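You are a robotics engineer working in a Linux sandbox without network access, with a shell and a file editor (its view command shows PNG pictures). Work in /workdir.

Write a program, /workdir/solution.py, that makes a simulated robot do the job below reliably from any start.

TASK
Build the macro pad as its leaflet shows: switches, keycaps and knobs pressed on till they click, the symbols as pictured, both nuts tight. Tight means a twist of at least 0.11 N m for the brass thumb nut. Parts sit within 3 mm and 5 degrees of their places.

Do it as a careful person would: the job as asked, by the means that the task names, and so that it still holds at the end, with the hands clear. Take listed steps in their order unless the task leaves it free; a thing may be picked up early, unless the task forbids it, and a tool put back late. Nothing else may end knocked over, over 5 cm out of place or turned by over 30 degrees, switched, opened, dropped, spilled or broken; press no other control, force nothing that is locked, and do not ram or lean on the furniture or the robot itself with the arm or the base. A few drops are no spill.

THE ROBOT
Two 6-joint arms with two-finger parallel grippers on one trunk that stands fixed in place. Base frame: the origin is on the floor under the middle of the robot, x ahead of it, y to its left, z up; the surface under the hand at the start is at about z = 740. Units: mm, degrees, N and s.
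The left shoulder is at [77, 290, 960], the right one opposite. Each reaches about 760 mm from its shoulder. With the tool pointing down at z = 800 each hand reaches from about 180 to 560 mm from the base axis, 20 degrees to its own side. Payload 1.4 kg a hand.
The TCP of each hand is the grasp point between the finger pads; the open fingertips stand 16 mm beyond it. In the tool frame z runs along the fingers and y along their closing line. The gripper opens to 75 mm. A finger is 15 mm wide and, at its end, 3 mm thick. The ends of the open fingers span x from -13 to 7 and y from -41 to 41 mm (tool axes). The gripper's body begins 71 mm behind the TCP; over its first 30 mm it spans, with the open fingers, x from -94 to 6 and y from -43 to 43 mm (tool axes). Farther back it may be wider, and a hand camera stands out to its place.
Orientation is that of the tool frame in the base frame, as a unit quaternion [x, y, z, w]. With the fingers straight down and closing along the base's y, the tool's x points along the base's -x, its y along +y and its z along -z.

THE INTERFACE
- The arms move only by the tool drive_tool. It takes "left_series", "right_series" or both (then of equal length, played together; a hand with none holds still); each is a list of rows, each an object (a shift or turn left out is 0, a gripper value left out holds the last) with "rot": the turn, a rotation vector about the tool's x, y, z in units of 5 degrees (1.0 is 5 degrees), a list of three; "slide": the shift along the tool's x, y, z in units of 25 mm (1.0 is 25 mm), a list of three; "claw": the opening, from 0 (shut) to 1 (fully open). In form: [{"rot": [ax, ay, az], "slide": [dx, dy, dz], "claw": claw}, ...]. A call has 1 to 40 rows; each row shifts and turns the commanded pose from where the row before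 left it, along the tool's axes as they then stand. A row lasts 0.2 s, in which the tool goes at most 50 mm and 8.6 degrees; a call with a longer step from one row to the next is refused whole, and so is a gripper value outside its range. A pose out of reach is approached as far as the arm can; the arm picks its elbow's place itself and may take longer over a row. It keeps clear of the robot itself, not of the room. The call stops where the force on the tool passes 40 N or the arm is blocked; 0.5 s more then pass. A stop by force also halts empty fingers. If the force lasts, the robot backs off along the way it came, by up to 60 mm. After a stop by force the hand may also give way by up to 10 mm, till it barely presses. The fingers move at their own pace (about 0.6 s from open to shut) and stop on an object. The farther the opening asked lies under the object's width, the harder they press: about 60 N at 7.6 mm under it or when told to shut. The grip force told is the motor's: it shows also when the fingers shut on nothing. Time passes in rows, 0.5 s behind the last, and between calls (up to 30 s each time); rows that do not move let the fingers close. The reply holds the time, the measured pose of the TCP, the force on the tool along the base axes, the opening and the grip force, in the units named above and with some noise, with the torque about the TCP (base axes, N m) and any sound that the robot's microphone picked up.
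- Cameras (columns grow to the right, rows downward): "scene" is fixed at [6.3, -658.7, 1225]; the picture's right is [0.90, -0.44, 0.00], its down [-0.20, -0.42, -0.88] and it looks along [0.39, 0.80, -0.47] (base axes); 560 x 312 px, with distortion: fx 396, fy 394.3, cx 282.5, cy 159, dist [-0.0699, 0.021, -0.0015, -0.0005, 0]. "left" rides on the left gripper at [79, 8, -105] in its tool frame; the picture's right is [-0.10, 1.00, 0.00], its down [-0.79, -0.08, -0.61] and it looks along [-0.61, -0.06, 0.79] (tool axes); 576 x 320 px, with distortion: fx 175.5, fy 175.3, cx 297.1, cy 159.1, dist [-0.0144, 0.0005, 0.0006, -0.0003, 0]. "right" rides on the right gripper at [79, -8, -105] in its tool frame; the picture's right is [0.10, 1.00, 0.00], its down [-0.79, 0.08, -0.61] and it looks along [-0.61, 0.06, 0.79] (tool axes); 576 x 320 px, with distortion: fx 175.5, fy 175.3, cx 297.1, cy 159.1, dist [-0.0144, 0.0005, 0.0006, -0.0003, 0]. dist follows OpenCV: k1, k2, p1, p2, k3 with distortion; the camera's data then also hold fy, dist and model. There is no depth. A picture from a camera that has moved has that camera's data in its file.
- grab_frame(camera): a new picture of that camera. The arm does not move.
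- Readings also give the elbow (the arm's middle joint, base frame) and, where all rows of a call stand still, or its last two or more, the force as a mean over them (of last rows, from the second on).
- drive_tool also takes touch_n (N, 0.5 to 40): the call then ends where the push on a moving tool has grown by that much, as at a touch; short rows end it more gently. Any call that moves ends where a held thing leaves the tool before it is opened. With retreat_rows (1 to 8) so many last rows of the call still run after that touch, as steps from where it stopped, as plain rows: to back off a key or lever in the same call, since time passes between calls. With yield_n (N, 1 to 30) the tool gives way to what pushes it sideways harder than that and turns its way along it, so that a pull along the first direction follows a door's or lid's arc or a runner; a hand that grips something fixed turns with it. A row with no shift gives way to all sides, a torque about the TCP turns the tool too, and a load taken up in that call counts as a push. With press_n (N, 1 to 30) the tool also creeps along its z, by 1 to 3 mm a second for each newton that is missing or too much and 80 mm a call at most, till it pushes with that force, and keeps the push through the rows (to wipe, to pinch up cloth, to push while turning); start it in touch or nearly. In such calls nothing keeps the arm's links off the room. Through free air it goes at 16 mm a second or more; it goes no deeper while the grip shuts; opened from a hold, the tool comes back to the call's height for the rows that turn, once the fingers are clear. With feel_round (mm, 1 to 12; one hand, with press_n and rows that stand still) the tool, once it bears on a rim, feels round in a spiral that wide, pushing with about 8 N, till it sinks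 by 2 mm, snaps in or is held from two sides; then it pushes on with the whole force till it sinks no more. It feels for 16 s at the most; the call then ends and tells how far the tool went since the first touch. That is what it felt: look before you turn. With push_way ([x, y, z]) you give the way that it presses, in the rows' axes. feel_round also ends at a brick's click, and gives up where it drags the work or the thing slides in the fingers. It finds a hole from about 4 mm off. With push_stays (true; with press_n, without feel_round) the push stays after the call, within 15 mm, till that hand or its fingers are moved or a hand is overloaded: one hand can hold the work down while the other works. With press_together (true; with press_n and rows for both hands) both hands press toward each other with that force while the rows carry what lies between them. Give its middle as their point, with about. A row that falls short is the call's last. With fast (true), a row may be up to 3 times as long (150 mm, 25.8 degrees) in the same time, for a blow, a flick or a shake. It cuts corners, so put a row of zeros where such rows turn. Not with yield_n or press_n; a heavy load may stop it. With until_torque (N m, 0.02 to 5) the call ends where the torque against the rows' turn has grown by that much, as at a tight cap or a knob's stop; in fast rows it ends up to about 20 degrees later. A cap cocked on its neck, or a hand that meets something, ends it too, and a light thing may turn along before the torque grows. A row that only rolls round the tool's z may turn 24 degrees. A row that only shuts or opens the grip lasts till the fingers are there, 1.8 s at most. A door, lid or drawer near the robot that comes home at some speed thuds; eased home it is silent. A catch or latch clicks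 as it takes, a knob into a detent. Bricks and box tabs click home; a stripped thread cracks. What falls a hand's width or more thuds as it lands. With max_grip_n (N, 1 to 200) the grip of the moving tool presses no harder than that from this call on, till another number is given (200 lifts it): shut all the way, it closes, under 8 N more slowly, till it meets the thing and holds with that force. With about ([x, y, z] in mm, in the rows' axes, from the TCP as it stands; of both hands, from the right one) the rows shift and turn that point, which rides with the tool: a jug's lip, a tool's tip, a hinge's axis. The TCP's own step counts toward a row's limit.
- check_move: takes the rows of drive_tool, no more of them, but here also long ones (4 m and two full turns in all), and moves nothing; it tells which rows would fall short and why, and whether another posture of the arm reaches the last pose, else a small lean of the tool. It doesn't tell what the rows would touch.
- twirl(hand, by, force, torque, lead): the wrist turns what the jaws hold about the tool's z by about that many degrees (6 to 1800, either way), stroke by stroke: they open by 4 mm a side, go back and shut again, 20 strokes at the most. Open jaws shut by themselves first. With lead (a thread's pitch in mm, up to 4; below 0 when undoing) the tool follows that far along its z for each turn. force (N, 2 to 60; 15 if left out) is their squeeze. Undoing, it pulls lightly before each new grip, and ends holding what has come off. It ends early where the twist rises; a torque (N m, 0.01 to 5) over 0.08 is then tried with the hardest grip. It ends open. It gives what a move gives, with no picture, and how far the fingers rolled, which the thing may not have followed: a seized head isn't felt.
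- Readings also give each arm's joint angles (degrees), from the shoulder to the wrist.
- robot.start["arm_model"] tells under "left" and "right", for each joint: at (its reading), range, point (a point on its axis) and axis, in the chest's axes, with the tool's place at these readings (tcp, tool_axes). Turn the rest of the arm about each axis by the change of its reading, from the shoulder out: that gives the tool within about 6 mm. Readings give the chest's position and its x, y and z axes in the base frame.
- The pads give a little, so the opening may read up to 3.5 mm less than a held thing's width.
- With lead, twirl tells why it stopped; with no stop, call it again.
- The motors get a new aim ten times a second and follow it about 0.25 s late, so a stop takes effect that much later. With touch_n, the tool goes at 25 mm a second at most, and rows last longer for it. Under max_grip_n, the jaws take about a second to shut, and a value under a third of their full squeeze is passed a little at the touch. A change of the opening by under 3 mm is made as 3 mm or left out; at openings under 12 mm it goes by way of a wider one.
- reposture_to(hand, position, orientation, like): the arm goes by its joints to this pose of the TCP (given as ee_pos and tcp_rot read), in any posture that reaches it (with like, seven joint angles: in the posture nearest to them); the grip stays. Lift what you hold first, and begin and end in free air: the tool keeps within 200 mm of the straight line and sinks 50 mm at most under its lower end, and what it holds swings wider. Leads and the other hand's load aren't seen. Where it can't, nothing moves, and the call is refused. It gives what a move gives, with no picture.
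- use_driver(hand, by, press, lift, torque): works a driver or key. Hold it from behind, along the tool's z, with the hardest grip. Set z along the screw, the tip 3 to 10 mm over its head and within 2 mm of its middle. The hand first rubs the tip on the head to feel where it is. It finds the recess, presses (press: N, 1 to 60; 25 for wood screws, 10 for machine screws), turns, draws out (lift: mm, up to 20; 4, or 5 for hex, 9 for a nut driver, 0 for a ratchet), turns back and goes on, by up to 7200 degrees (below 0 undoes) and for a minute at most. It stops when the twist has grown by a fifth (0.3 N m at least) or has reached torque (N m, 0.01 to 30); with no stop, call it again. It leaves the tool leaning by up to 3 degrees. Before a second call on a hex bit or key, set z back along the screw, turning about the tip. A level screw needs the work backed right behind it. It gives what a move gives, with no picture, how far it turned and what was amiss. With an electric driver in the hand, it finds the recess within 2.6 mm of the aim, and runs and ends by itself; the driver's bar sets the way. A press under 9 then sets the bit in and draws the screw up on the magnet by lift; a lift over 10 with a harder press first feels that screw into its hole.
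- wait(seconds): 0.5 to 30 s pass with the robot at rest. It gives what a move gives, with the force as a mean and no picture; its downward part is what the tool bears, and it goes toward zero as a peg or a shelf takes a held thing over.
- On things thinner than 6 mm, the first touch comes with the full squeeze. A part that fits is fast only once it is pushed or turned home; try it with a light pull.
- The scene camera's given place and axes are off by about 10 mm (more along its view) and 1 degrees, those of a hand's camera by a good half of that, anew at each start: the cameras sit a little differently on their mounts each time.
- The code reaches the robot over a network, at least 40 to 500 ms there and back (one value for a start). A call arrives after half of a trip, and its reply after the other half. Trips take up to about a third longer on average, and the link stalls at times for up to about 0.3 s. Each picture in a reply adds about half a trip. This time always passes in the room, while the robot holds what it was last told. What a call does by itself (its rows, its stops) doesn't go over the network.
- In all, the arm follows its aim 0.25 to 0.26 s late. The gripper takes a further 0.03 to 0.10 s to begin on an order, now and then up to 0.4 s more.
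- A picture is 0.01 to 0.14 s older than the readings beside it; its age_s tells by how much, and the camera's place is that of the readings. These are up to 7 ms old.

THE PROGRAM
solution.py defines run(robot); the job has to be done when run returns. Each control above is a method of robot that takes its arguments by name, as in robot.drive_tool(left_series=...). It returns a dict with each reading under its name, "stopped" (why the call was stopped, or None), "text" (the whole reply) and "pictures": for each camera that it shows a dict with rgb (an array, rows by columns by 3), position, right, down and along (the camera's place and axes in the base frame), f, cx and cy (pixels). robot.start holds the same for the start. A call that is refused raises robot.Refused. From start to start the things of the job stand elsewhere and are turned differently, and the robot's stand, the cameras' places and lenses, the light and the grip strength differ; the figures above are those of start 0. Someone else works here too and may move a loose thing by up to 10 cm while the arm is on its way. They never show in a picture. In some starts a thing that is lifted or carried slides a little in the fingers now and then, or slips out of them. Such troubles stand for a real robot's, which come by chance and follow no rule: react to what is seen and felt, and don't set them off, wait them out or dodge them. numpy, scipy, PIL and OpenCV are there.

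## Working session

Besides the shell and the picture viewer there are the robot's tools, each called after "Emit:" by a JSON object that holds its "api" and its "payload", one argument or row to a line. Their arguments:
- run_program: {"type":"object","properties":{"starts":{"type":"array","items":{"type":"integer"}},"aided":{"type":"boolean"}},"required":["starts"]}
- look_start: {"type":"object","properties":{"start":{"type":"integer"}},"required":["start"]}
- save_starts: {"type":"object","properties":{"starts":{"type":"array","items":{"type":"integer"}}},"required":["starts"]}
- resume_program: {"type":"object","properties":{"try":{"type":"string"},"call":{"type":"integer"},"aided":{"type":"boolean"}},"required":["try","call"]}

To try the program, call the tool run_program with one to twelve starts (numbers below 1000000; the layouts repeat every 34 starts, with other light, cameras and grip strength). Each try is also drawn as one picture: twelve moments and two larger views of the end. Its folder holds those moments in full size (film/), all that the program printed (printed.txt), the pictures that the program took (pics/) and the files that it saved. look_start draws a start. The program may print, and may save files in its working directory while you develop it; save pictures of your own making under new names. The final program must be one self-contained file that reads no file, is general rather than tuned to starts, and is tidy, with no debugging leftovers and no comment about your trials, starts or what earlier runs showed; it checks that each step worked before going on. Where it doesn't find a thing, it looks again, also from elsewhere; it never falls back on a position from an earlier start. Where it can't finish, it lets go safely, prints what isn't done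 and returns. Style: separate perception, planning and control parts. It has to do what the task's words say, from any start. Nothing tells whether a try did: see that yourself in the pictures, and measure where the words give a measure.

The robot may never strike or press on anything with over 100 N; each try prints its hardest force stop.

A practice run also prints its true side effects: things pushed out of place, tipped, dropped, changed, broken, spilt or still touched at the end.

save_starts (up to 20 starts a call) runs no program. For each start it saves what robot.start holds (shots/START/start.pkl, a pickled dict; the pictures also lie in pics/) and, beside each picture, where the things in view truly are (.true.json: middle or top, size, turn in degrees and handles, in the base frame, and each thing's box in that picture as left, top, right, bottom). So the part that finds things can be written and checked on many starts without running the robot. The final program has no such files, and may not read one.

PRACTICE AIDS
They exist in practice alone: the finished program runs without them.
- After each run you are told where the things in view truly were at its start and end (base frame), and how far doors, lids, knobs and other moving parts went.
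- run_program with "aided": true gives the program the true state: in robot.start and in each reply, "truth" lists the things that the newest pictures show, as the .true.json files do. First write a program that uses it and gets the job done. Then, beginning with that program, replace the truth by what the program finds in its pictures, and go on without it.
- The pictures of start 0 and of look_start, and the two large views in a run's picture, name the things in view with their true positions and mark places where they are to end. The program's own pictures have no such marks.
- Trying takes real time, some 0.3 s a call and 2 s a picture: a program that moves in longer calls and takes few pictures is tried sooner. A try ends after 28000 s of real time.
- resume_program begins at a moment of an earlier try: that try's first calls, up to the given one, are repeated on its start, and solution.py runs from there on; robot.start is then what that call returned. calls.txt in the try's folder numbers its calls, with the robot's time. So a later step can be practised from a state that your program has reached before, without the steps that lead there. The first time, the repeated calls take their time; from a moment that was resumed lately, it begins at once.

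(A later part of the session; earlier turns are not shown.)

```bash
cd /workdir; cat src/h_arm.py
```

```text
# =============================================================================
# Control: one arm
# =============================================================================
class Trouble(Exception):
    """A step did not go as planned."""


class Missing(Trouble):
    """A thing is not where it was, or has left the fingers."""


class Arm:
    """Drives one arm in its joint space, against the joints' friction and softness."""
    STIFFNESS = np.array([80, 80, 80, 10, 10, 10.0])      # N m / rad
    STICKY = np.radians([0.5, 0.25, 0.3, 1.0, 1.0, 1.0])  # how readily each joint is used for a correction
    MOST_LEAD = np.radians([[-1], [1]]) * [1.0, 1.5, 1.5, 2.0, 2.0, 4.0]
    KICK = np.radians([0.2, 0.3, 0.4, 0.4, 0.4, 0.4])
    FRICTION = np.radians([0.28, 0.78, 0.47, 0.36, 0.45, 0.42])
    SAG = np.radians([0, -0.13, -0.15, 0.03, 0, 0])
    FREE_Z, SAFE_Z, WORK = 45.0, 75.0, np.array([400.0, 0.0, 800.0])
    SHORT = "out of reach"

    def __init__(self, robot, hand, leaflet):
        self.robot, self.hand, self.leaflet = robot, hand, leaflet
        self.held, self.hold, self.mishaps = None, None, []
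        self.clicks, self.parked, self.adrift = 0, False, False
        self.side = 1 if hand == "left" else -1
        self.kinematics = Kinematics(robot.start, hand)
        self.model = HandModel(self.kinematics, Picture(robot.start["pictures"][hand]))
        self.q = self.aim = self.kinematics.zero
        self.command, self.command_doubt = self.kinematics.tool, spread(1.2, 0.2)
        self.read(robot.start)

    @property
    def lead(self):
        return self.aim - self.q

    @property
    def tool(self):
        return self.model.tool(self.q, self.lead)

    @property
    def rest(self):
        """The aim at which every joint stays in the middle of its friction."""
        return self.q + self.SAG

    def band(self, q):
        """The leads at which the joints begin to move either way; the shoulder's friction grows with the reach."""
        reach = np.linalg.norm(self.kinematics.forward(q)[:2, 3] - self.kinematics.points[0, :2])
        return self.SAG + np.outer((-1, 1), self.FRICTION * (1, 0.1 + 0.9 * reach / 400, 1, 1, 1, 1))

    def read(self, reply):
        def value(name):
            return reply[f"{self.hand}_{name}"]

        q = np.radians(value("joint angles"))[Kinematics.JOINTS]
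        T, J = self.kinematics.jacobian(q)
        error = difference(T, pose(Rotation.from_quat(value("tcp_rot")).as_matrix(), value("ee_pos")))
        weight = np.r_[np.full(3, 15.0), np.full(3, 1000.0)]
        J = J * weight[:, None]
        q += np.linalg.solve(J.T @ J + 1500 ** 2 * np.eye(6), J.T @ (weight * error))
        self.model.moved(q - self.q)
        self.q = q
        self.opening, self.grip, self.force = value("opening"), value("grip_force"), value("contact_force")
        log("read", self, np.array(value("contact_force")), np.array(value("wrist_torque")))
        sounds = [line for line in reply["text"].splitlines() if line.startswith("heard")]
        self.clicks += sum("snap" in line or "click" in line for line in sounds)
        log("reply", self, reply)

    def margin(self, T):
        return self.kinematics.margin(self.model.joints(T))

    def resync(self):
        """After a stop, the command lies near the readings."""
        self.aim, self.command, self.adrift = self.q, self.kinematics.forward(self.q), True
        self.command_doubt = spread(2.0, 0.3)

    def check_command(self, miss, sure):
        """Rows only add to the command, so it is never known exactly. A Kalman filter learns it from how far the
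        joints come to rest off their goals in free air; those that have just gone far are `sure` to tell."""
        T, J = self.kinematics.jacobian(self.aim)
        G = carry(T[:3, 3] - self.WORK)
        H, P = np.linalg.solve(J, G), self.command_doubt + spread(0.1, 0.015)
        S = H @ P @ H.T + np.diag(np.radians(0.3) ** 2 + ~sure * (1.2 * self.FRICTION) ** 2)
        gain, most = P @ H.T @ np.linalg.inv(S), 2.5 * np.sqrt(np.diag(S))
        change = gain @ np.clip(miss, -most, most)
        self.aim, self.command = self.aim + H @ change, nudged(self.command, G @ change)
        self.command_doubt = P - gain @ H @ P

    def anchor(self):
        """Sets the command to a known pose again, in free air."""
        self.rise(max(0, self.SAFE_Z - self.tool[2, 3]))
        aim, self.adrift = self.rest, False
        T = self.kinematics.forward(aim)
        with suppress(self.robot.Refused):
            reply = self.robot.reposture_to(hand=self.hand, position=T[:3, 3].tolist(),
                                            orientation=Rotation.from_matrix(T[:3, :3]).as_quat().tolist(),
                                            like=np.degrees(np.insert(aim, 2, 0)).tolist())
            self.aim, self.command, self.command_doubt = aim, T, spread(2.0, 0.3)
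            self.read(reply)
            self.check_hold(reply["stopped"])

    def play(self, aims, opening=None, **options):
        """Commands these joint angles, a row each. Returns why the arm stopped early, if it did."""
        path, command, last = [], self.command, self.aim
        for aim in aims:
            size = difference(command, self.kinematics.forward(aim))
            count = int(max(np.linalg.norm(size[:3]) / 42, np.degrees(np.linalg.norm(size[3:])) / 7.5)) + 1
            for i in range(1, count + 1):
                q = last + (aim - last) * i / count
                step = inverse(command) @ self.kinematics.forward(q)
                step[:3, 3] = step[:3, 3].round(1)
                rot = (np.degrees(log_rot(step[:3, :3])) / 5).round(2)
                row = {"rot": rot.tolist(), "slide": (step[:3, 3] / 25).tolist()}
                if opening is not None:
                    row["claw"] = float(np.clip(opening / WIDEST, 0, 1))
                command = command @ pose(exp_rot(np.radians(rot) * 5), step[:3, 3])
                path.append((row, q, command))
            last = aim
        for i in range(0, len(path), 40):
            part = path[i:i + 40]
            reply = self.robot.drive_tool(**{f"{self.hand}_series": [row for row, _, _ in part]}, **options)
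            self.read(reply)
            _, self.aim, self.command = part[-1]
            stopped = reply["stopped"] or (self.SHORT if self.SHORT in reply["text"] else None)
            if stopped:
                self.resync()
            self.check_hold(stopped)
            if stopped:
                return stopped
        return None

    def check_hold(self, stopped):
        """What has left the fingers is taken to lie somewhere under them."""
        if self.held and (self.opening < 9 or "left the tool" in (stopped or "")):
            lost, self.held = self.held, None
            lost.pose = shifted(lost.pose, ((self.tool @ self.hold)[:3, 3] - lost.pose[:3, 3]) * (1, 1, 0))
            lost.lost = True
            raise Missing("something has slipped out of the fingers")

    def fingers(self, opening, rows=1, **options):
        return self.play([self.rest] * rows, opening, **options)

    def follow(self, joints, opening=None, **options):
        """Goes through these joint angles, aiming ahead of each by as much as friction holds back."""
        lead, last, aims, run = self.lead, self.q, [], np.zeros(6)
        for q in joints:
            step = q - last
            run = np.where(run * step >= 0, run, 0) + step
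            lead = np.clip(lead + np.where(np.abs(run) > 0.003, 4 * step, 0), *self.band(q))
            aims.append(q + lead)
            last = q
        stopped = self.play(aims, opening, **options)
        if not stopped and not options and self.tool[2, 3] > self.FREE_Z and self.kinematics.margin(self.aim) > 3:
            self.check_command(self.q - last, np.abs(run) > 2 * self.FRICTION + 0.005)
        return stopped

    def crowding(self, tools):
        """A cost that grows as the hand nears the robot's own plinth or shoulder."""
        room = np.minimum(self.plinth_room(tools), self.shoulder_room(tools))
        return np.where(room > 4, (np.maximum(28 - room, 0) / 7) ** 2, np.inf)

    def wariness(self, tools):
        """A cost for poses like those in which something has gone wrong."""
        cost = np.zeros(tools.shape[:-2])
        for T in self.mishaps:
            turned = (3 - (tools[..., :3, :3] * T[:3, :3]).sum((-1, -2))) / np.radians(12) ** 2
            cost += 7 * np.exp(-turned - ((tools[..., :3, 3] - T[:3, 3]) ** 2).sum(-1) / 35 ** 2)
        return cost

    def plinth_room(self, tools):
        points = outer_points(inverse(self.model.base) @ tools)
        u, v = points[..., 0] - PLINTH[0], points[..., 2] - PLINTH[1]
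        return (np.hypot(np.maximum(u, 0), np.maximum(v, 0)) + np.minimum(np.maximum(u, v), 0)).min(-1)

    def shoulder_room(self, tools):
        camera = (inverse(self.model.base) @ tools @ self.model.mount)[..., :2, 3]
        return np.linalg.norm(camera - self.kinematics.points[0, :2], axis=-1) - SHOULDER_ROOM

    def within_reach(self, T):
        """The pose, drawn toward the shoulder as far as it takes to reach it."""
        inward = unit((apply(self.model.base, self.kinematics.points[0]) - T[:3, 3]) * (1, 1, 0))
        poses = np.array([shifted(T, inward * d) for d in range(0, 80, 3)])
        return poses[np.argmax(np.minimum(self.margin(poses), 3))]

    def eased(self, T, floor):
        """A pose on the way, moved clear of the things on the table, the leaflet and the robot."""
        T = raised(T, max(0, floor - T[2, 3]))
        T = shifted(T, self.leaflet.normal * max(0, 22 - self.leaflet.room(T)))
        T = shifted(T, np.array([0.7, 0, 0.7]) * max(0, 22 - self.plinth_room(T)))
        return self.within_reach(shifted(T, np.array([1.2, 0, 0]) * max(0, 15 - self.shoulder_room(T))))

    @staticmethod
    def line(start, end, step):
        """Poses along the straight line between two."""
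        way = difference(start, end)
        count = int(max(np.linalg.norm(way[:3]), np.degrees(np.linalg.norm(way[3:])) * 4) / step) + 1
        return np.array([nudged(start, way * (i + 1) / count) for i in range(count)])

    def slide(self, T, step=10.0, **options):
        """A straight move."""
        joints = self.model.joints(self.line(self.tool, T, step))
        if self.kinematics.margin(joints).min() < -5:
            raise Trouble("a pose is out of reach")
        return self.follow(joints, **options)

    def route(self, T, height):
        """Joint angles for the way up, across at this height and down to the pose."""
        now = self.tool
        tops = [raised(P, max(0, height - P[2, 3])) for P in (now, T)]
        up, down = ([self.within_reach(P) for P in self.line(*ends, 12)] for ends in ((now, tops[0]), (T, tops[1])))
        start, end = self.model.joints(np.array([up[-1], down[-1]]))
        count = int(np.degrees(np.abs(end - start) * (2, 2, 1.5, 1, 1, 1)).max() / 7) + 1
        across = []
        for i in range(1, count):
            q = start + (end - start) * i / count
            eased = self.model.joints(self.eased(self.model.tool(q), height))
            across.append(eased if self.kinematics.margin(eased) > 0 and np.abs(eased - q).max() < 1 else q)
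        return [*self.model.joints(np.array(up)), *across, end, *self.model.joints(np.array(down[::-1] + [T]))]

    def travel(self, T, opening=None):
        """Goes to the pose over the things on the table; where the arm falls short on the way, it tries higher."""
        if self.adrift:
            self.anchor()
        for height in (self.SAFE_Z, self.SAFE_Z + 30):
            stopped = self.follow(self.route(T, height), opening)
            if not stopped or stopped == self.SHORT and np.linalg.norm(self.error(T)[:3]) < 20:
                return
            if stopped != self.SHORT:
                break
            if self.crowding(self.tool) > 0:
                self.slide(shifted(self.tool, (30, 0, 10)))
        raise Trouble(f"the {self.hand} arm was stopped: {stopped}")

    def rise(self, height):
        return self.slide(self.within_reach(raised(self.tool, height)), 5)

    def park(self):
        """Goes out of the other arm's way, high over the table's side."""
        if not self.parked:
            self.travel(self.model.base @ pose(tool_down(20 * self.side), (260, 450 * self.side, 960)))
            self.parked = True

    def correct(self, error, point):
        """One small step that takes out this error of a point of the hand, by the nimbler joints."""
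        weight = np.r_[np.full(3, 1 / 0.4), np.full(3, 1 / np.radians(1.0))]
        J = self.model.jacobian(self.q, self.lead, point) * weight[:, None]
        scale = self.STICKY * max(1.0, np.linalg.norm(error[:3]) / 3, np.degrees(np.linalg.norm(error[3:])))
        step = np.linalg.solve(J.T @ J + np.diag(scale ** -2), J.T @ (weight * error))
        band = self.band(self.q)
        edge_lead = np.where(step > 0, band[1], band[0])
        wanted = np.clip(np.abs(step) / np.radians(0.15), 0, 1)
        slack = np.maximum((0.5 * edge_lead - self.lead) * np.sign(step), 0) * np.sign(step)
        lead = self.lead + 0.8 * step + wanted ** 2 * slack
        return self.play([self.q + np.clip(lead, *(band + self.MOST_LEAD))])

    def settle(self, T, across=0.7, along=1.0, point=(0, 0, 10), tries=12):
        """Corrects till a point of the hand is within these distances, level and in height, of its goal.
        A stretched arm is unsteady and is given more leeway."""
        leeway = np.interp(np.degrees(self.q[2] - self.kinematics.offsets[2]), (14, 26), (2.5, 1))
        across, along = leeway * across, leeway * along
        for attempt in range(tries + 1):
            error = self.error(T, point)
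            if (np.linalg.norm(error[:2]) < across and abs(error[2]) < along
                    and np.linalg.norm(error[3:]) < np.radians(1.5)):
                return True
            if attempt < tries:
                error[2] = np.sign(error[2]) * max(abs(error[2]) - along / 3, 0)
                if self.correct(error, apply(self.tool, point)):
                    break
        return False

    def error(self, T, point=(0, 0, 10)):
        offset = pose(p=point)
        return difference(self.tool @ offset, T @ offset)

    def peck(self, T, trim, lift, depth):
        """Lifts the hand and lowers it through the pose T. Every joint makes its last move the same way each
        time, so the hand lands where it did before, but for the change of `trim`."""
        above, through, below = self.model.joints(np.array([raised(T, h) for h in (lift, 1.5, -depth)]))
        way = np.where(np.abs(below - above) > 0.002, np.sign(below - above), (1, 1, 1, 1, -1, 1))
        ahead, back = (np.where(way * side < 0, *self.band(through)) for side in (1, -1))
        extra = np.linalg.solve(self.model.jacobian(self.q, 0, T[:3, 3]), trim)
        out = above - way * np.maximum(self.KICK - np.abs(through - above), 0) + back + extra
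        down = [through + (below - through) * share + ahead + extra for share in np.linspace(0, 1, 4)]
        return self.play([self.q + back + extra, out, out, down[0], *down])

    def load(self, force, point, torque=(0, 0, 0)):
        """The change of aim with which the hand pushes with this force (N) and torque (N m) at a point."""
        J = self.model.jacobian(self.q, self.lead, point)
        return J.T @ np.r_[np.asarray(force) / 1000, torque] / self.STIFFNESS
```

```bash
cd /workdir; cat src/k_skills.py; cat dev/sm.sh; cat dev/dbg.py; nproc
```

```text
# =============================================================================
# Control: taking, putting down and fitting
# =============================================================================
class Handling:
    """The moves of one hand with one thing."""
    GRIP_N = 35.0

    def __init__(self, cell, arm):
        self.cell, self.arm = cell, arm
        cell.use(arm)

    def look(self):
        picture = self.cell.look(self.arm)
        picture.shade = 0.5
        return picture

    def align(self, goal, across, along, point=(0, 0, 10), rounds=3, see=None):
        """Corrects and looks in turn, till the hand is seen at the pose that `goal()` gives."""
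        for _ in range(rounds):
            self.arm.settle(goal(), across, along, point, 8)
            picture = self.look()
            if see:
                see(picture)
            if self.arm.settle(goal(), 1.25 * across, 1.25 * along, point, 0):
                break
        return picture

    def follow_part(self, picture, part, slack):
        """Refines the pose of a part that lies about. Returns what it explains of the picture."""
        moves, limits = freedoms(part.kind, part.pose, False, (slack, slack, 0.02), 3.0)
        if tilt_of(part.pose) % 180 > 10:
            moves, limits = np.vstack([moves[:3], np.r_[0, 0, 0, np.radians(2.5) * UP]]), np.r_[limits[:3], 1.0]
        gain, part.pose = fit_part([Patch(picture, part.pose[:3, 3])], part.kind, part.pose, moves, limits)
        return gain

    def confirm(self, picture, part):
        """Makes sure that the part still lies as it did."""
        _, _, rival = recognise([picture], [part.kind], part.pose[:3, 3], 7.5, self.cell.floor)[0]
        tries = []
        for start in (part.pose, shifted(part.pose, (rival[:3, 3] - part.pose[:3, 3]) * (1, 1, 0))):
            part.pose = start
            tries.append((self.follow_part(picture, part, 3.0), part.pose))
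        gain, part.pose = tries[int(tries[1][0] > 1.25 * tries[0][0] + 30)]
        patch = Patch(picture, part.pose[:3, 3], 22)
        own, other = (patch.explain(part.kind, T)[0] for T in (part.pose, rival))
        log("hover", gain, own, other, 0, part.pose, rival, picture)
        if gain < 40 or other > 1.25 * own + 30:
            raise Missing(f"the {part.kind.name} is not where it was")
        if part.vote(picture):
            raise Trouble(f"the {part.kind.name} faces another way than it seemed to")

    def take(self, part, grip):
        arm, kind = self.arm, part.kind
        level = inverse(part.pose) @ grip.tool
        arm.travel(raised(grip.tool, HOVER), grip.opening)
        part.lost = True
        self.confirm(self.look(), part)
        part.guesses = [(np.inf, kind, part.pose)]
        arm.settle(raised(part.pose @ level, HOVER), 2.0, 4.0, tries=4)
        for height, across, along in ((10, 0.9, 2.0), (0, 0.8, 0.6)):
            arm.slide(raised(part.pose @ level, height + 1), 4)
            picture = self.align(lambda: raised(part.pose @ level, height), across, along, rounds=2,
                                 see=lambda picture: self.follow_part(picture, part, 1.5))
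            if part.vote(picture):
                raise Trouble(f"the {kind.name} faces another way than it seemed to")
        miss = arm.error(part.pose @ level)
        if np.abs(miss[:3]).max() > 3.5:
            raise Trouble(f"the fingers do not get round the {kind.name}")
        arm.fingers(0, 2, max_grip_n=self.GRIP_N)
        hold = inverse(arm.tool) @ part.pose
        hold[1, 3] = 0
        if grip.square:
            hold[:3, :3] = squared(kind, hold[:3, :3])
        width = np.ptp(apply(hold, kind.points)[:, 1])
        log("closed", arm.opening, width, miss, hold[:3, 3], "wanted", grip.hold[:3, 3])
        if not width - (3.5 if grip.square else 6) < arm.opening < width + 1.5:
            arm.fingers(grip.opening, 2)
            raise Trouble(f"the {kind.name} does not lie well in the fingers")
        arm.held, arm.hold = part, hold
        arm.rise(HOVER)
        self.see_held(self.look())

    def see_held(self, picture, reach=4.0, level=False):
        """Refines the held part's pose in the hand: shifts it across the line of sight, or on the level, and
        lets a keycap, with its sloping sides, roll between the pads. Returns how far it was shifted."""
        arm, kind = self.arm, self.arm.held.kind
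        tool = picture.pose @ inverse(arm.model.mount)
        T, across = tool @ arm.hold, tool[:3, 1]
        way = unit(np.cross(across, UP if level else T[:3, 3] - picture.eye))
        roll = unit(np.cross(across, T[:3, 2])) * (kind.family == "keycap" and tilt_of(T) < 15)
        patch = Patch(picture, T[:3, 3], 19)
        steps = np.linspace(-reach, reach, 2 * int(reach / 0.8) + 1)
        best = max(steps, key=lambda step: patch.explain(kind, shifted(T, step * way))[0] - step ** 2)
        moves = np.array([np.r_[0.4 * way, 0, 0, 0], np.r_[0.4 * across, 0, 0, 0], np.r_[0, 0, 0, 0.04 * roll]])
        gain, seen = fit_part([patch], kind, shifted(T, best * way), moves, np.array([4.0, 1.2, 0.7]), 6)
        change = difference(T, seen) * (gain > 60)
        hold = inverse(tool) @ nudged(T, np.r_[(change[:3] @ way) * way, change[3:]])
        sides = apply(hold, kind.points)[:, 1]
        arm.hold = shifted(hold, (0, -(sides.min() + sides.max()) / 2, 0))
        log("   held", gain, change[:3] @ way, np.degrees(change[3:] @ roll), np.degrees(np.arcsin(arm.hold[1, 2])))
        return abs(change[:3] @ way)

    def let_go(self, opening, lift=HOVER):
        self.arm.fingers(opening, 3)
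        self.arm.held = None
        self.arm.rise(lift)

    def put_down(self, part, tool, opening):
        """Sets the held part down where it is with the tool in this pose."""
        arm, kind = self.arm, part.kind
        spot = (tool @ arm.hold)[:3, 3]

        def goal(height):
            T = resting(kind, tool[:3, :3] @ arm.hold[:3, :3], spot, self.cell.floor) @ inverse(arm.hold)
            return raised(T, height + max(0, self.cell.floor(spot) + 0.7 - apply(T, hand_points(0)[0])[:, 2].min()))

        arm.travel(goal(HOVER))
        self.see_held(self.look())
        arm.slide(goal(5), 5)
        self.align(lambda: goal(4), 2.5, 1.5, rounds=1)
        arm.slide(goal(0.5), 1.5)
        arm.settle(goal(0), 4.0, 0.6, tries=5)
        T = arm.tool @ arm.hold
        log("put", T, arm.error(goal(0)))
        part.lost = not part.upright or tilt_of(T) > 10
        level = exp_rot(np.cross(T[:3, 2], UP)) @ T[:3, :3]
        part.pose = T if part.lost else resting(kind, level, T[:3, 3], self.cell.floor)
        self.let_go(opening + 4)

    def put_frame_back(self):
        """Lays the held frame on its rails."""
        arm, frame = self.arm, self.cell.frame
        arm.travel(arm.within_reach(raised(FRAME_HOME, HOVER) @ inverse(arm.hold)))
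        arm.slide(raised(FRAME_HOME, 2) @ inverse(arm.hold), 3)
        arm.settle(FRAME_HOME @ inverse(arm.hold), 4.0, 1.5, tries=5)
        frame.pose, frame.covariance, frame.lost = FRAME_HOME, planar(3, 1.5), True
        self.let_go(arm.opening + 10)

    def push(self, force, point):
        """Leans on a point of the hand from above with this force, and eases off."""
        arm = self.arm
        rest, load = arm.rest, arm.load(-force * UP, apply(arm.tool, point))
        arm.play([rest + share * load for share in (0.25, 0.5, 0.75, 1, 1, 1, 1, 0.6, 0.2)])


class CaseWork(Handling):
    """Moves that rely on where the case is."""

    def look(self):
        picture = super().look()
        if self.cell.case.lost:
            raise Missing("the case is not where it was")
        return picture


class Pecking(CaseWork):
    """Finds a narrow opening by touching down again and again, each time a little elsewhere."""
    SEARCH = [(0, 0)] * 4 + [0.42 * np.sqrt(i) * np.array([np.cos(2.4 * i), np.sin(2.4 * i)]) for i in range(2, 19)]
    TOUCH_N, N_PER_MM = 3.2, 1.0

    def __init__(self, cell, arm):
        super().__init__(cell, arm)
        self.trim, self.deeper, self.pecks, self.clicks = np.zeros(6), 0.0, 0, arm.clicks

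    @property
    def clicked(self):
        return self.arm.clicks > self.clicks

    def peck(self, goal, point, depth=5.0):
        """One touch at the pose that `goal()` gives. Returns the picture after it and the miss of the point."""
        arm = self.arm
        arm.peck(goal(), self.trim, max(5.0, 3 - arm.error(goal(), point)[2]), depth + self.deeper)
        self.deeper = np.clip(self.deeper + (self.TOUCH_N - arm.force[2]) / self.N_PER_MM, 0, 5)
        self.cell.doubt_case(0.3)
        picture = self.look()
        miss = arm.error(goal())
        miss[:3] = (arm.error(goal(), point)[:3] - np.cross(miss[3:], arm.tool[:3, :3] @ point)) * (1, 1, 0)
        self.trim += np.clip(miss, -4, 4) * max(0.35, 1 / (1 + 0.7 * self.pecks))
        self.pecks += 1
        return picture, -arm.error(goal(), point)[:3]


class Fitting(Pecking):
    """Brings a held part into its seat."""

    def __init__(self, cell, arm, seat, yaw, lean):
        super().__init__(cell, arm)
        self.part, self.seat, self.kind, self.yaw, self.lean = arm.held, seat, seat.kind, yaw, lean

    @property
    def foot(self):
        return apply(self.arm.hold, (0, 0, -self.kind.height / 2))

    def axes(self):
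        """The tool's axes that hold the part upright, or as nearly so as the arm reaches."""
        arm, R = self.arm, self.cell.case.pose[:3, :3] @ tool_down(self.yaw, self.lean)
        trials = np.array([exp_rot(share * np.cross(R @ arm.hold[:3, 2], UP)) @ R for share in (1, 0.7, 0.4, 0)])
        margins = arm.margin(tool_poses(trials, self.seat.at(self.seat.mouth + 6)[:3, 3], arm.hold[:3, 3]))
        return trials[np.minimum(margins, 8).argmax()]

    def goal(self, height, aside=(0, 0)):
        """The tool's pose with the part this far from the seat's mouth."""
        middle = self.seat.at(self.seat.mouth + height)[:3, 3] + self.cell.case.pose[:3, :2] @ aside
        return tool_poses(self.axes(), middle, self.arm.hold[:3, 3])

    def flat_spot(self):
        """The nearest free place on the top round the seat: its height and its offset from the seat's mouth."""
        cell, seat = self.cell, self.seat
        height = FRAME_HEIGHT * cell.framed - seat.mouth
        asides = np.array([(x, y) for x in (-24, -21, -18, -15, 0, 15, 18, 21, 24) for y in range(-24, 25, 6)], float)
        asides = asides[np.abs(asides[:, 1] + seat.y) < PLATE[1] - 4]
        places = asides + (0, seat.y)
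        rise = [part.solid() for part in cell.parts if part.seat]
        rise += [(*box(cell.case.pose, (-3.5, y - 3.5, 0), (3.5, y + 3.5, SHAFT_HEIGHT)), 3.5)
                 for y in STUDS_Y + SHAFTS_Y]
        points = apply(cell.case.pose, np.c_[places, np.full(len(places), 8.0)])
        room = np.min([distance(points, solid) for solid in rise], axis=0) - self.kind.width / 2
        room[inside(places, WINDOW + (4, 8), (0, WINDOW_Y))] = -9
        tools = np.array([self.goal(height, aside) for aside in asides])
        room = np.minimum(room, clearance(tools, self.arm.opening + 1, rise) + 1)
        cost = 3 * np.maximum(3 - room, 0) + np.maximum(np.abs(asides[:, 0]) - 20, 0) / 2
        cost += np.linalg.norm(asides, axis=1) / 10 + reach_cost(self.arm, tools, 12, 20)
        return height, asides[cost.argmin()]

    def hop(self, aside=(0, 0)):
        """Goes over the things on the case to just above the seat, or above a place beside it."""
        arm = self.arm
        if (rise := arm.error(self.goal(16, aside), self.foot)[2]) > 6:
            arm.rise(rise)
        arm.slide(self.goal(16, aside), 4)
        arm.slide(self.goal(9, aside), 4)

    def gauge(self):
        """Sets the part down on a flat spot. That tells how far it stands out of the fingers, and the picture
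        then tells where it lies between them."""
        arm, (height, aside) = self.arm, self.flat_spot()
        self.hop(aside)
        self.align(lambda: self.goal(9, aside), 1.5, 2.5, self.foot, 1)
        arm.slide(self.goal(height + 6, aside), 4)
        for touch in range(5):
            picture, miss = self.peck(lambda: self.goal(height, aside), self.foot, 7.0 if touch % 2 else 5.5)
            sight = unit((arm.model.mount[:3, 3] - arm.hold[:3, 3]) * (1, 0, 1)) @ arm.tool[:3, :3].T
            shift = np.clip(-miss[2] * sight / max(sight[2], 0.2), -3, (3, 3, 4))
            arm.hold = shifted(arm.hold, shift @ arm.tool[:3, :3])
            self.see_held(picture, 3.2, True)
            log("gauge", aside, miss, arm.force[2], arm.hold[:3, 3], picture)
            if touch and abs(miss[2]) < 0.45:
                break
        if self.kind in KEYCAPS and arm.hold[0, 3] > FINGER_FRONT + 0.5:
            raise Trouble(f"the {self.kind.name} has slid to the fingers' edge, where it may turn")
        self.hop()

    def press_in(self):
        """Presses the part down with the fingers that hold it. Tells whether it has gone in for good."""
        for force in self.seat.forces:
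            if not self.clicked:
                self.push(force, self.foot)
        picture = self.look()
        depth = self.arm.error(self.goal(0), self.foot)[2]
        slip = self.see_held(picture, 3.2, True)
        enough = {"switch": 2.0, "nut": 2.2}.get(self.kind.family, self.seat.mouth - self.seat.home - 0.7)
        log("pressed", self.clicked, depth, slip, picture)
        return self.clicked or depth - slip > enough

    def enter(self):
        arm = self.arm
        arm.travel(arm.within_reach(self.goal(16)))
        self.see_held(self.look())
        self.gauge()
        stretch = rot_z(self.yaw)[:2, :2] * (1 + max(self.lean, 0) / 40, 1)
        for count, aside in enumerate(np.array(self.SEARCH) @ stretch.T, 1):
            _, miss = self.peck(lambda: self.goal(0, aside), self.foot)
            log("peck", np.array(aside), miss, arm.force[2], self.clicked, _)
            sunk, astray = miss[2] < -self.seat.sunk, np.linalg.norm(miss[:2]) > 6
            if self.clicked and miss[2] > 3:
                raise Trouble(f"something else than the held {self.kind.name} has clicked")
            if self.clicked or sunk and not astray and self.press_in():
                return
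            if astray and (sunk or count % 3 == 0):
                self.trim, self.pecks = np.zeros(6), 0
                self.hop()
            elif sunk or count == 10:
                self.gauge()
        raise Trouble(f"the {self.kind.name} does not go in")

    def fit(self):
        """Takes the part into its seat and lets go. A nut is left standing on its thread."""
        self.enter()
        self.part.seat, self.part.lost, self.part.presses = self.seat, False, 0
        self.cell.update_case()
        self.let_go(self.kind.width + (8 if abs(wrap(self.yaw, 180)) > 45 else 3.5))
        self.part.fast = self.clicked and self.kind is not NUT


class Pressing(Pecking):
    """Presses a part home with the shut fingers."""
    FORCES = (16, 24, 32)

    def press(self, seat, height, yaw, lean):
        """The part's underside is at this height. Tells whether it has clicked."""
        arm, case, tip = self.arm, self.cell.case, fingertip(lean)

        def goal(above=0.0):
            top = apply(case.pose, (0, seat.y, max(height, seat.home + 0.8) + seat.kind.height + above))
            return tool_poses(tool_down(yaw, lean), top, tip)

        arm.travel(arm.within_reach(goal(HOVER)))
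        arm.fingers(0, 1, max_grip_n=15)
        arm.slide(goal(9), 4)
        self.align(lambda: goal(8), 1.5, 2.5, tip, 1)
        for force in self.FORCES:
            for _ in range(6):
                _, miss = self.peck(goal, tip, 3.0)
                log("top", force, miss)
                if np.linalg.norm(miss[:2]) < 1.6:
                    self.push(force, tip)
                    break
            if self.clicked:
                break
        arm.rise(HOVER)
        return self.clicked
#!/bin/bash
# summary of a run's troubles
for d in /workdir/runs/$1_start*; do echo "== $(basename $d): $(tail -1 $d/printed.txt)"; grep -E "FAILED|TROUBLE|CRASH|surplus" $d/log.txt | cut -c1-130; done
import lib,traceback
from lib import *
class Counter:
    def __init__(s,robot,n=0): s.r=robot;s.n=n;s.start=robot.start;s.Refused=robot.Refused;s.limit=10**9;s.end=time.time()+4200
    def __getattr__(s,k):
        if k.startswith('__'): raise AttributeError(k)
        def f(**a):
            s.n+=1
            if s.n>s.limit or time.time()>s.end: s.limit=10**9;s.end+=300;raise TimeoutError('limit')
            return getattr(s.r,k)(**a)
        return f
def notes(r): return [l for l in r['text'].split('\n') if l and not l.startswith(('left_','right_','chest','truth','clock')) and 'joints allow' not in l]
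def a2(x,d=1): return '['+' '.join(f'{v:.{d}f}' for v in np.ravel(x))+']'
class Log:
    def __init__(s,robot,job,origin):
        s.robot,s.job,s.origin=robot,job,origin;s.F=open('log.txt','a');s.truth=[];s.P=open('pics.pk','ab');s.t0=time.time();s.last=None;s.clock=0
        snap=Cell.snap
        def snap2(c,arm):
            p=snap(c,arm);p.n=robot.n;p.truth=s.truth;p.meta=dict(n=robot.n,hand=arm.hand,opening=arm.opening,hold=arm.hold if arm.held else None,mount=arm.model.mount,K=p.K,dist=p.dist);s.flush();s.last=p;return p
        Cell.snap=snap2
        play0=Arm.play;s.M=open('moves.pk','ab')
        def play2(a,aims,opening=None,**o):
            q0,a0=a.q,a.aim;r=play0(a,aims,opening,**o)
            pickle.dump(dict(n=robot.n,hand=a.hand,q0=q0,a0=a0,aims=np.array(aims)[-12:],q=a.q,stopped=r,by=sys._getframe(1).f_code.co_name,held=a.held is not None,band=a.band(a.q),force=a.force,z=a.tool[2,3]),s.M);s.M.flush();return r
        Arm.play=play2
    def flush(s):
        p=s.last
        if p is not None: pickle.dump(dict(p.meta,pose=p.pose,truth=p.truth,case=s.job.cell.case.pose,frame=s.job.cell.frame.pose,located=getattr(p,'located',None)),s.P);s.P.flush();s.last=None
    def near(s,xyz,names=('switch','nut','keycap','knob','frame')):
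        L=[t for t in s.truth if any(k in t['name'] for k in names)]
        if not L: return ''
        t=min(L,key=lambda t:np.linalg.norm(t['p']-xyz))
        return f"<{t['name'].replace('key switch','sw').replace('brass thumb ','').replace('encoder ','').replace(' keycap','')} {a2(t['p'],0)} y{t['yaw']:.0f} t{t['tilt']}>" if np.linalg.norm(t['p']-xyz)<30 else '<->'
    def fmt(s,x):
        if isinstance(x,(bool,np.bool_)): return str(int(x))
        if isinstance(x,(float,np.floating)): return f'{x:.2f}' if abs(x)<10 else f'{x:.1f}' if abs(x)<100 else f'{x:.0f}'
        if isinstance(x,np.ndarray):
            if x.shape==(4,4): return f'{a2(x[:3,3])}y{yaw_of(x):.0f}t{tilt_of(x):.0f}'
            if x.shape==(6,): return a2(x[:3])+a2(np.degrees(x[3:]) if np.abs(x[3:]).max()<.3 else x[3:])
            return a2(x,2 if np.abs(x).max(initial=0)<.5 else 1)
        if isinstance(x,Picture): return f'#{x.n}'+('' if getattr(x,'located',1) else '!')
        if isinstance(x,Part): return f'{x.kind.name} {s.fmt(x.pose)}'
        if isinstance(x,Grip): return f'({x.arm.hand} y{x.yaw:.0f} l{x.lean:.0f} o{x.opening:.0f} sq{int(x.square)} c{x.cost:.1f})'
        if isinstance(x,(list,tuple)): return '('+' '.join(s.fmt(v) for v in x)+')'
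        return str(x)
    def __call__(s,tag,*w):
        more=''
        if tag=='reply':
            s.clock=w[1]['clock'];w=notes(w[1])
            if not w: return
        elif tag=='frame':
            s.truth=[dict(t,p=np.array(t['centre'])-s.origin) for t in w[1].get('truth',[])] if s.origin is not None else [];return
        elif tag=='read': w[0].force,w[0].torque=w[1:];return
        elif tag=='locate':
            w[0].located=w[1];w=w[1:]
            if w[0] and all(f>=.45*n or n<40 for f,n in w[1]) and np.abs(w[2][:3]).max()<2.5: return
        elif tag=='spots': w=[(round(a,1),b[:2].astype(int).tolist()) for a,b in w[0]][:24]
        elif tag in('inspect','hover'): more=s.near(w[4][:3,3])
        elif tag in('peck','pressed','gauge','top','seen','stroke','closed','put','framed','deeper'):
            a=[a for a in s.job.cell.arms if not a.parked][0];more=s.near(apply(a.tool,(1.5,0,13 if tag!='seen' else 30)))+' case'+a2(s.job.cell.case.pose[:2,3])+f'{yaw_of(s.job.cell.case.pose):.1f}'
        elif tag=='DONE': more=f'clock {s.clock:.0f} real {time.time()-s.t0:.0f} cpu {time.process_time():.0f}'
        print(s.robot.n,tag,*[s.fmt(x) for x in w],more,flush=True,file=s.F)
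def attach(job,robot):
    for o in [job,job.cell]+job.cell.arms: o.robot=robot
def play(robot,select=None,prepare=None,resume=None,go_on=True,limit=2600):
    S=int(os.getcwd().split('start')[-1].split('_')[0]) if 'start' in os.getcwd() else -1
    if resume:
        n,job,steps,origin=pickle.load(open(resume,'rb'));robot=Counter(robot,n);attach(job,robot)
    else:
        robot=Counter(robot);job=Job(robot);steps=job.steps();fr=[t for t in robot.start.get('truth',[]) if 'frame' in t['name']]
        origin=np.array(fr[0]['centre'])+[60,0,-13] if fr else None
    robot.limit=limit;L=lib.log=Log(robot,job,origin);L('origin',origin);failed=[]
    if select: steps=select(S,steps,job)
    if prepare: prepare(S,job,L)
    while steps and robot.n<limit:
        attach(job,None);P,job.scout.pictures=job.scout.pictures,[]
        pickle.dump((robot.n,job,steps,origin),open(f'{robot.n:04d}.ck','wb'));attach(job,robot);job.scout.pictures=P
        name,step=steps.pop(0)
        try: ok=job.persist(step)
        except Exception as e:
            print(repr(e));L('CRASH',''.join(traceback.format_exc().splitlines(True)[-12:]));failed.append(name);break
        L('DONE' if ok else 'FAILED',name)
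        if not ok:
            failed.append(name)
            if not go_on or len(failed)>1: break
    job.persist(job.withdraw);L.flush();print('failed',failed,'left',len(steps),'calls',robot.n)
def flip_all(job):
    job.refresh();P=[p for p in job.cell.loose() if not p.upright]
    if not P: return True
    job.move_one_of(P);return False
2
```

```bash
cd /workdir/dev; export OMP_NUM_THREADS=1 OPENBLAS_NUM_THREADS=1; python build.py /tmp/sol056.py; python lint.py /tmp/sol056.py; grep -n "^9[67][0-9] " /workdir/runs/055_start327/log.txt | cut -c1-200 | head -30; cat ../src/i_cell.py
```

```text
3096 lines
undefined set()
280:960 peck [0.00 0.00] [-2.6 -1.7 0.4] 3.00 0 #960 <red [21 42 37] y-91 t2> case[23.3 -0.1]-1.3
281:962 peck [0.00 0.00] [0.6 -1.1 -1.2] 2.90 0 #962 <red [24 43 35] y-91 t2> case[23.3 -0.1]-1.3
282:963 reply heard: snap 
283:964    held 222 0.14 2.05 1.51 
284:964 pressed 1 3.29 0.14 #964 <red [24 43 33] y-91 t1> case[23.3 -0.1]-1.3
285:966 DONE the red keycap clock 1804 real 1762 cpu 124
286:966 plan move green keycap [175.7 3.5 -5.7]y126t0 (left y-54 l38 o28 sq1 c3.4) [-76.0 -29.0 20.2]y-135t142 
287:968 hover 643 634 637 0 [175.2 4.2 -5.6]y124t0 [176.0 3.1 -6.3]y124t0 #968 <green [176 3 -6] y125 t0>
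288:971 reply stops so far: 1, the hardest at 40 N stopped in row 1 (left hand): the force on the tool passed its limit at 40 N (the readings are from after the stop); the commanded pose is now the me
289:973 reply stops so far: 1, the hardest at 40 N 
290:974 reply stops so far: 1, the hardest at 40 N 
291:975 reply stops so far: 1, the hardest at 40 N 
292:977 reply stops so far: 1, the hardest at 40 N 
293:978 reply stops so far: 1, the hardest at 40 N 
294:979 reply stops so far: 1, the hardest at 40 N 


# =============================================================================
# Control: both arms and what is known of the room
# =============================================================================
def planar(shift, turn_deg):
    return spread((shift, shift, 0.01), (0.002, 0.002, turn_deg))


class Cell:
    """Takes pictures and keeps the poses of the hands, the case and the frame up to date."""

    def __init__(self, robot):
        self.robot = robot
        self.leaflet = Leaflet()
        self.arms = [Arm(robot, hand, self.leaflet) for hand in HANDS]
        self.parts, self.lights = [], {}
        self.framed = False
        self.board = Body(board_edges())
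        self.case = Body(case_edges(), pose(p=(CASE_X, 0, CASE_HEIGHT)), planar(1, 0.4),
                         [box(np.eye(4), (*-PLATE, -CASE_HEIGHT), (*PLATE, 0))])
        self.frame = Body(frame_edges(), FRAME_HOME, planar(1, 0.4), frame_boxes())

    def use(self, arm):
        """Makes room for one arm to work."""
        self.arms[1 - self.arms.index(arm)].park()
        arm.parked = False

    def loose(self, kind=None):
        return [part for part in self.parts if not part.seat and kind in (None, part.kind)]

    def count(self, kind):
        return sum(part.kind is kind for part in self.parts)

    def forget(self, part):
        self.parts = [other for other in self.parts if other is not part]

    def fixtures(self, but=None):
        """The board, then all else but the leaflet and the small parts, as boxes."""
        frame = [slab(self.frame.pose, PLATE, -RAIL_HEIGHT, FRAME_HEIGHT)] * (but is not self.frame)
        return board_boxes() + posts(self.case.pose) + self.case.solids()[:1] + frame

    def solids(self, but=None):
        """All that a hand could run into, the board first."""
        return ([(T, half, 0) for T, half in self.fixtures(but)] + [self.leaflet.solid]
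                + [part.solid() for part in self.parts if part is not but])

    def floor(self, points):
        """The height on which a part would lie at these points."""
        height = ground(points)
        level = np.concatenate([np.asarray(points, float)[..., :2], height[..., None]], -1)
        for body, top in ((self.case, 0), (self.frame, FRAME_HEIGHT)):
            over = inside(apply(inverse(body.pose), level), PLATE)
            height = np.where(over, np.maximum(height, body.pose[2, 3] + top), height)
        return height

    def snap(self, arm):
        reply = self.robot.grab_frame(camera=arm.hand)
        log("frame", arm, reply)
        return Picture(reply["pictures"][arm.hand])

    def mask(self, arm, picture):
        picture.pose = arm.model.mount
        for hull in hand_hulls(arm.opening):
            picture.hide(hull)

    def locate(self, arm, picture, widen=0.0, least=0.45):
        """Fits the camera's pose, and those of the case and the frame, to a picture. Tells whether they suit it."""
        predicted, covariance, H = arm.model.predict(arm.q, arm.lead)
        covariance = 2 * covariance + spread(0.5 + widen, 0.15 + widen / 4)
        bodies = [self.board, self.case] + [self.frame] * (not self.framed and arm.held is not self.frame)
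        sigma = np.sqrt(np.diag(covariance) + np.diag(self.case.covariance) * (1, 1, 1, 0, 0, 0))
        reach = np.clip(2.5 * picture.K[0, 0] * (sigma[:3].max() / max(predicted[2, 3], 100) + sigma[3:].max()), 4, 36)
        before, hidden = [body.pose for body in bodies], picture.hidden.copy()
        screens = [part.solid()[:2] for part in self.parts if part is not arm.held]
        if arm.held is self.frame:
            screens.append(box(arm.tool @ arm.hold, (*-PLATE - 1.5, 0), (*PLATE + 1.5, FRAME_HEIGHT)))
        elif arm.held:
            picture.pose = arm.model.mount
            picture.hide(apply(arm.hold, 1.1 * arm.held.kind.points))
        picture.pose = predicted
        fit = EdgeFit(picture, covariance, bodies, screens).run(reach)
        picture.hidden = hidden
        strays = [body for body in bodies[1:] if body.seen > 70 and body.found < body.least * body.seen]
        steady = [body for body in bodies if body not in strays]
        suits = sum(body.found for body in steady) > least * (sum(body.seen for body in steady) + 10)
        log("locate", picture, suits, [(body.found, body.seen) for body in bodies], difference(predicted, picture.pose))
        for body, T in zip(bodies[1:], before[1:]):
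            if suits and body in steady:
                body.covariance = fit.block(body) + planar(0.05, 0.02)
                body.lost &= body.found < 40
            else:
                near = distance(picture.eye, (T, np.r_[PLATE, 0], 0)) < 200
                body.pose, body.lost = T, body.lost or suits and near
        if suits:
            arm.model.learn(H, difference(predicted, picture.pose), covariance, fit.block(picture))
        else:
            picture.pose = predicted
        self.follow_case()
        return suits

    def look(self, arm):
        picture = self.snap(arm)
        self.mask(arm, picture)
        if not self.locate(arm, picture) and self.board.seen > 40:
            self.locate(arm, picture, 5)
        picture.scenery = scenery(self.case.pose, self.frame.pose)
        picture.usual_light = self.lights.get(arm.hand, picture.usual_light)
        self.lights[arm.hand] = mat_colour(picture)
        return picture

    def follow_case(self):
        """What is on the case goes with it."""
        if self.framed:
            self.frame.pose = self.case.pose
        for part in self.parts:
            if part.seat:
                part.pose = part.seat.at(part.seat.home)

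    def update_case(self):
        """The edges that the case shows, with what has been put on it."""
        filled = [part.seat.y for part in self.parts if part.seat]
        self.case.edges = case_edges([i for i, y in enumerate(SOCKETS_Y) if y not in filled])
        if self.framed:
            self.case.edges = frame_edges(False)
            self.case.boxes = self.case.boxes[:1] + frame_boxes()
        self.follow_case()

    def doubt_case(self, shift):
        self.case.covariance = self.case.covariance + planar(shift, shift / 2)
```

Emit:
{"api": "run_program", "payload": {
  "starts": [324,333,327,326],
  "aided": true
}}

```text
start 324: the program ran to its end; ended at 2642 s after 1457 calls; force stops 0; side effects: none; picture: runs/056_start324/film.png
truly, at the start (base frame, mm): wooden top frame middle [465.0, -20.0, 765.0], turned -90.0 degrees; key switch middle [460.0, 303.0, 748.0], turned 58.0 degrees; key switch middle [527.0, 158.0, 760.0], turned -26.0 degrees; key switch middle [438.0, 236.0, 760.0], turned -95.0 degrees; key switch middle [380.0, 224.0, 748.0], turned 81.0 degrees; key switch middle [384.0, 81.0, 748.0], turned -32.0 degrees; brass thumb nut middle [514.0, 329.0, 747.0], turned -37.0 degrees; brass thumb nut middle [416.0, 148.0, 759.0], turned 155.0 degrees; white keycap middle [680.0, -55.0, 746.0], turned 49.0 degrees; green keycap middle [421.0, -212.0, 758.0], turned 61.0 degrees; red keycap middle [701.0, -307.0, 746.0], turned -43.0 degrees; blue keycap middle [609.0, -301.0, 758.0], turned 112.0 degrees; yellow keycap middle [537.0, -349.0, 746.0], turned -178.0 degrees; encoder knob middle [380.0, -85.0, 748.0], turned -65.0 degrees; encoder knob middle [384.0, -333.0, 748.0], turned 83.0 degrees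; macro pad board middle [525.0, -20.0, 751.0], turned -90.0 degrees
truly, at the end (base frame, mm): wooden top frame middle [540.0, -21.0, 775.0], turned -90.0 degrees; key switch middle [540.0, -15.0, 774.0], turned 90.0 degrees; key switch middle [541.0, 61.0, 774.0], turned 0.0 degrees; key switch middle [541.0, 42.0, 774.0], turned 0.0 degrees; brass thumb nut middle [540.0, -139.0, 785.0], turned -113.0 degrees; brass thumb nut middle [541.0, 97.0, 785.0], turned -179.0 degrees; white keycap middle [538.0, 79.0, 784.0], turned -96.0 degrees; green keycap middle [541.0, 42.0, 785.0], turned -91.0 degrees; red keycap middle [541.0, 23.0, 785.0], turned -89.0 degrees; blue keycap middle [541.0, 4.0, 785.0], turned -88.0 degrees; yellow keycap middle [540.0, -15.0, 785.0], turned -90.0 degrees; encoder knob middle [540.0, -55.0, 787.0], turned -20.0 degrees; encoder knob middle [540.0, -95.0, 787.0], turned 142.0 degrees
trying again: the white keycap does not lie well in the fingers
failed [] left 0 calls 1457

start 333: the program ran to its end; ended at 2461 s after 1400 calls; force stops 0; side effects: none; picture: runs/056_start333/film.png
truly, at the start (base frame, mm): wooden top frame middle [415.0, 80.0, 765.0], turned -90.0 degrees; key switch middle [368.0, 298.0, 760.0], turned 0.0 degrees; key switch middle [380.0, 336.0, 760.0], turned -91.0 degrees; key switch middle [592.0, 300.0, 760.0], turned 178.0 degrees; key switch middle [638.0, 68.0, 748.0], turned 127.0 degrees; key switch middle [631.0, 139.0, 748.0], turned -117.0 degrees; brass thumb nut middle [376.0, 255.0, 759.0], turned -173.0 degrees; brass thumb nut middle [586.0, 376.0, 759.0], turned -77.0 degrees; white keycap middle [311.0, -61.0, 746.0], turned 3.0 degrees; green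 keycap middle [314.0, 98.0, 746.0], turned 113.0 degrees; red keycap middle [631.0, -246.0, 746.0], turned 64.0 degrees; blue keycap middle [633.0, -141.0, 746.0], turned 135.0 degrees; yellow keycap middle [370.0, -212.0, 758.0], turned -13.0 degrees; encoder knob middle [617.0, -56.0, 751.0], turned 97.0 degrees; encoder knob middle [465.0, -137.0, 760.0], turned 34.0 degrees; macro pad board middle [475.0, 80.0, 751.0], turned -90.0 degrees
truly, at the end (base frame, mm): wooden top frame middle [497.0, 82.0, 775.0], turned -92.0 degrees; key switch middle [500.0, 164.0, 774.0], turned -92.0 degrees; brass thumb nut middle [501.0, 199.0, 785.0], turned 153.0 degrees; brass thumb nut middle [495.0, -36.0, 785.0], turned -131.0 degrees; white keycap middle [500.0, 164.0, 785.0], turned -92.0 degrees; green keycap middle [500.0, 145.0, 785.0], turned -91.0 degrees; red keycap middle [499.0, 125.0, 785.0], turned -92.0 degrees; blue keycap middle [499.0, 106.0, 785.0], turned -92.0 degrees; yellow keycap middle [498.0, 87.0, 785.0], turned -93.0 degrees; encoder knob middle [496.0, 8.0, 787.0], turned -46.0 degrees; encoder knob middle [497.0, 47.0, 787.0], turned 77.0 degrees
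trying again: something has slipped out of the fingers
trying again: the knob is not where it was
trying again: something has slipped out of the fingers
failed [] left 0 calls 1400

start 327: the program ran to its end; ended at 2421 s after 1357 calls; force stops 0; side effects: none; picture: runs/056_start327/film.png
truly, at the start (base frame, mm): wooden top frame middle [415.0, 80.0, 765.0], turned -90.0 degrees; key switch middle [622.0, 280.0, 748.0], turned -167.0 degrees; key switch middle [475.0, 219.0, 760.0], turned 176.0 degrees; key switch middle [448.0, 351.0, 760.0], turned 38.0 degrees; key switch middle [487.0, 441.0, 748.0], turned 38.0 degrees; key switch middle [443.0, 251.0, 760.0], turned -47.0 degrees; brass thumb nut middle [621.0, 143.0, 747.0], turned 110.0 degrees; brass thumb nut middle [539.0, 425.0, 747.0], turned 112.0 degrees; white keycap middle [619.0, 19.0, 746.0], turned 173.0 degrees; green keycap middle [651.0, 83.0, 746.0], turned 125.0 degrees; red keycap middle [569.0, -256.0, 746.0], turned 178.0 degrees; blue keycap middle [305.0, -196.0, 746.0], turned -166.0 degrees; yellow keycap middle [514.0, -219.0, 758.0], turned -113.0 degrees; encoder knob middle [315.0, 154.0, 748.0], turned -79.0 degrees; encoder knob middle [429.0, -141.0, 760.0], turned -77.0 degrees
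truly, at the end (base frame, mm): wooden top frame middle [496.0, 81.0, 775.0], turned -91.0 degrees; key switch middle [497.0, 163.0, 774.0], turned 179.0 degrees; key switch middle [497.0, 125.0, 774.0], turned -1.0 degrees; key switch middle [497.0, 144.0, 774.0], turned -91.0 degrees; brass thumb nut middle [494.0, -37.0, 785.0], turned 46.0 degrees; brass thumb nut middle [498.0, 199.0, 785.0], turned 64.0 degrees; white keycap middle [497.0, 163.0, 785.0], turned -90.0 degrees; green keycap middle [497.0, 144.0, 785.0], turned -91.0 degrees; red keycap middle [497.0, 125.0, 785.0], turned -90.0 degrees; blue keycap middle [496.0, 106.0, 785.0], turned -91.0 degrees; yellow keycap middle [496.0, 87.0, 785.0], turned -90.0 degrees; encoder knob middle [496.0, 47.0, 787.0], turned -64.0 degrees; encoder knob middle [495.0, 7.0, 787.0], turned 11.0 degrees
trying again: the white keycap does not lie well in the fingers
trying again: the white keycap does not lie well in the fingers
failed [] left 0 calls 1357

start 326: the program ran to its end; ended at 2349 s after 1263 calls; force stops 0; side effects: none; picture: runs/056_start326/film.png
truly, at the start (base frame, mm): wooden top frame middle [315.0, 30.0, 765.0], turned -90.0 degrees; key switch middle [273.0, 253.0, 760.0], turned -69.0 degrees; key switch middle [222.0, 68.0, 747.0], turned -57.0 degrees; key switch middle [528.0, 281.0, 748.0], turned -46.0 degrees; key switch middle [232.0, 224.0, 748.0], turned -88.0 degrees; key switch middle [525.0, 221.0, 748.0], turned 105.0 degrees; brass thumb nut middle [484.0, 7.0, 759.0], turned -14.0 degrees; brass thumb nut middle [436.0, 369.0, 747.0], turned 179.0 degrees; white keycap middle [540.0, 101.0, 746.0], turned 142.0 degrees; green keycap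 middle [519.0, 105.0, 749.0], turned 62.0 degrees; red keycap middle [528.0, -241.0, 746.0], turned -39.0 degrees; blue keycap middle [417.0, -243.0, 758.0], turned -73.0 degrees; yellow keycap middle [513.0, -325.0, 746.0], turned 163.0 degrees; encoder knob middle [368.0, -159.0, 760.0], turned 28.0 degrees; encoder knob middle [450.0, -298.0, 748.0], turned 26.0 degrees; macro pad board middle [375.0, 30.0, 751.0], turned -90.0 degrees
truly, at the end (base frame, mm): wooden top frame middle [434.0, 29.0, 775.0], turned -90.0 degrees; key switch middle [435.0, 36.0, 774.0], turned 0.0 degrees; key switch middle [435.0, 112.0, 774.0], turned -91.0 degrees; key switch middle [435.0, 55.0, 774.0], turned 90.0 degrees; brass thumb nut middle [435.0, 148.0, 785.0], turned 143.0 degrees; brass thumb nut middle [434.0, -88.0, 785.0], turned 145.0 degrees; white keycap middle [435.0, 112.0, 785.0], turned -90.0 degrees; green keycap middle [435.0, 93.0, 785.0], turned -90.0 degrees; red keycap middle [435.0, 74.0, 785.0], turned -90.0 degrees; blue keycap middle [435.0, 55.0, 785.0], turned -89.0 degrees; yellow keycap middle [435.0, 36.0, 785.0], turned -92.0 degrees; encoder knob middle [434.0, -4.0, 787.0], turned 43.0 degrees; encoder knob middle [434.0, -44.0, 787.0], turned 70.0 degrees
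failed [] left 0 calls 1263
```

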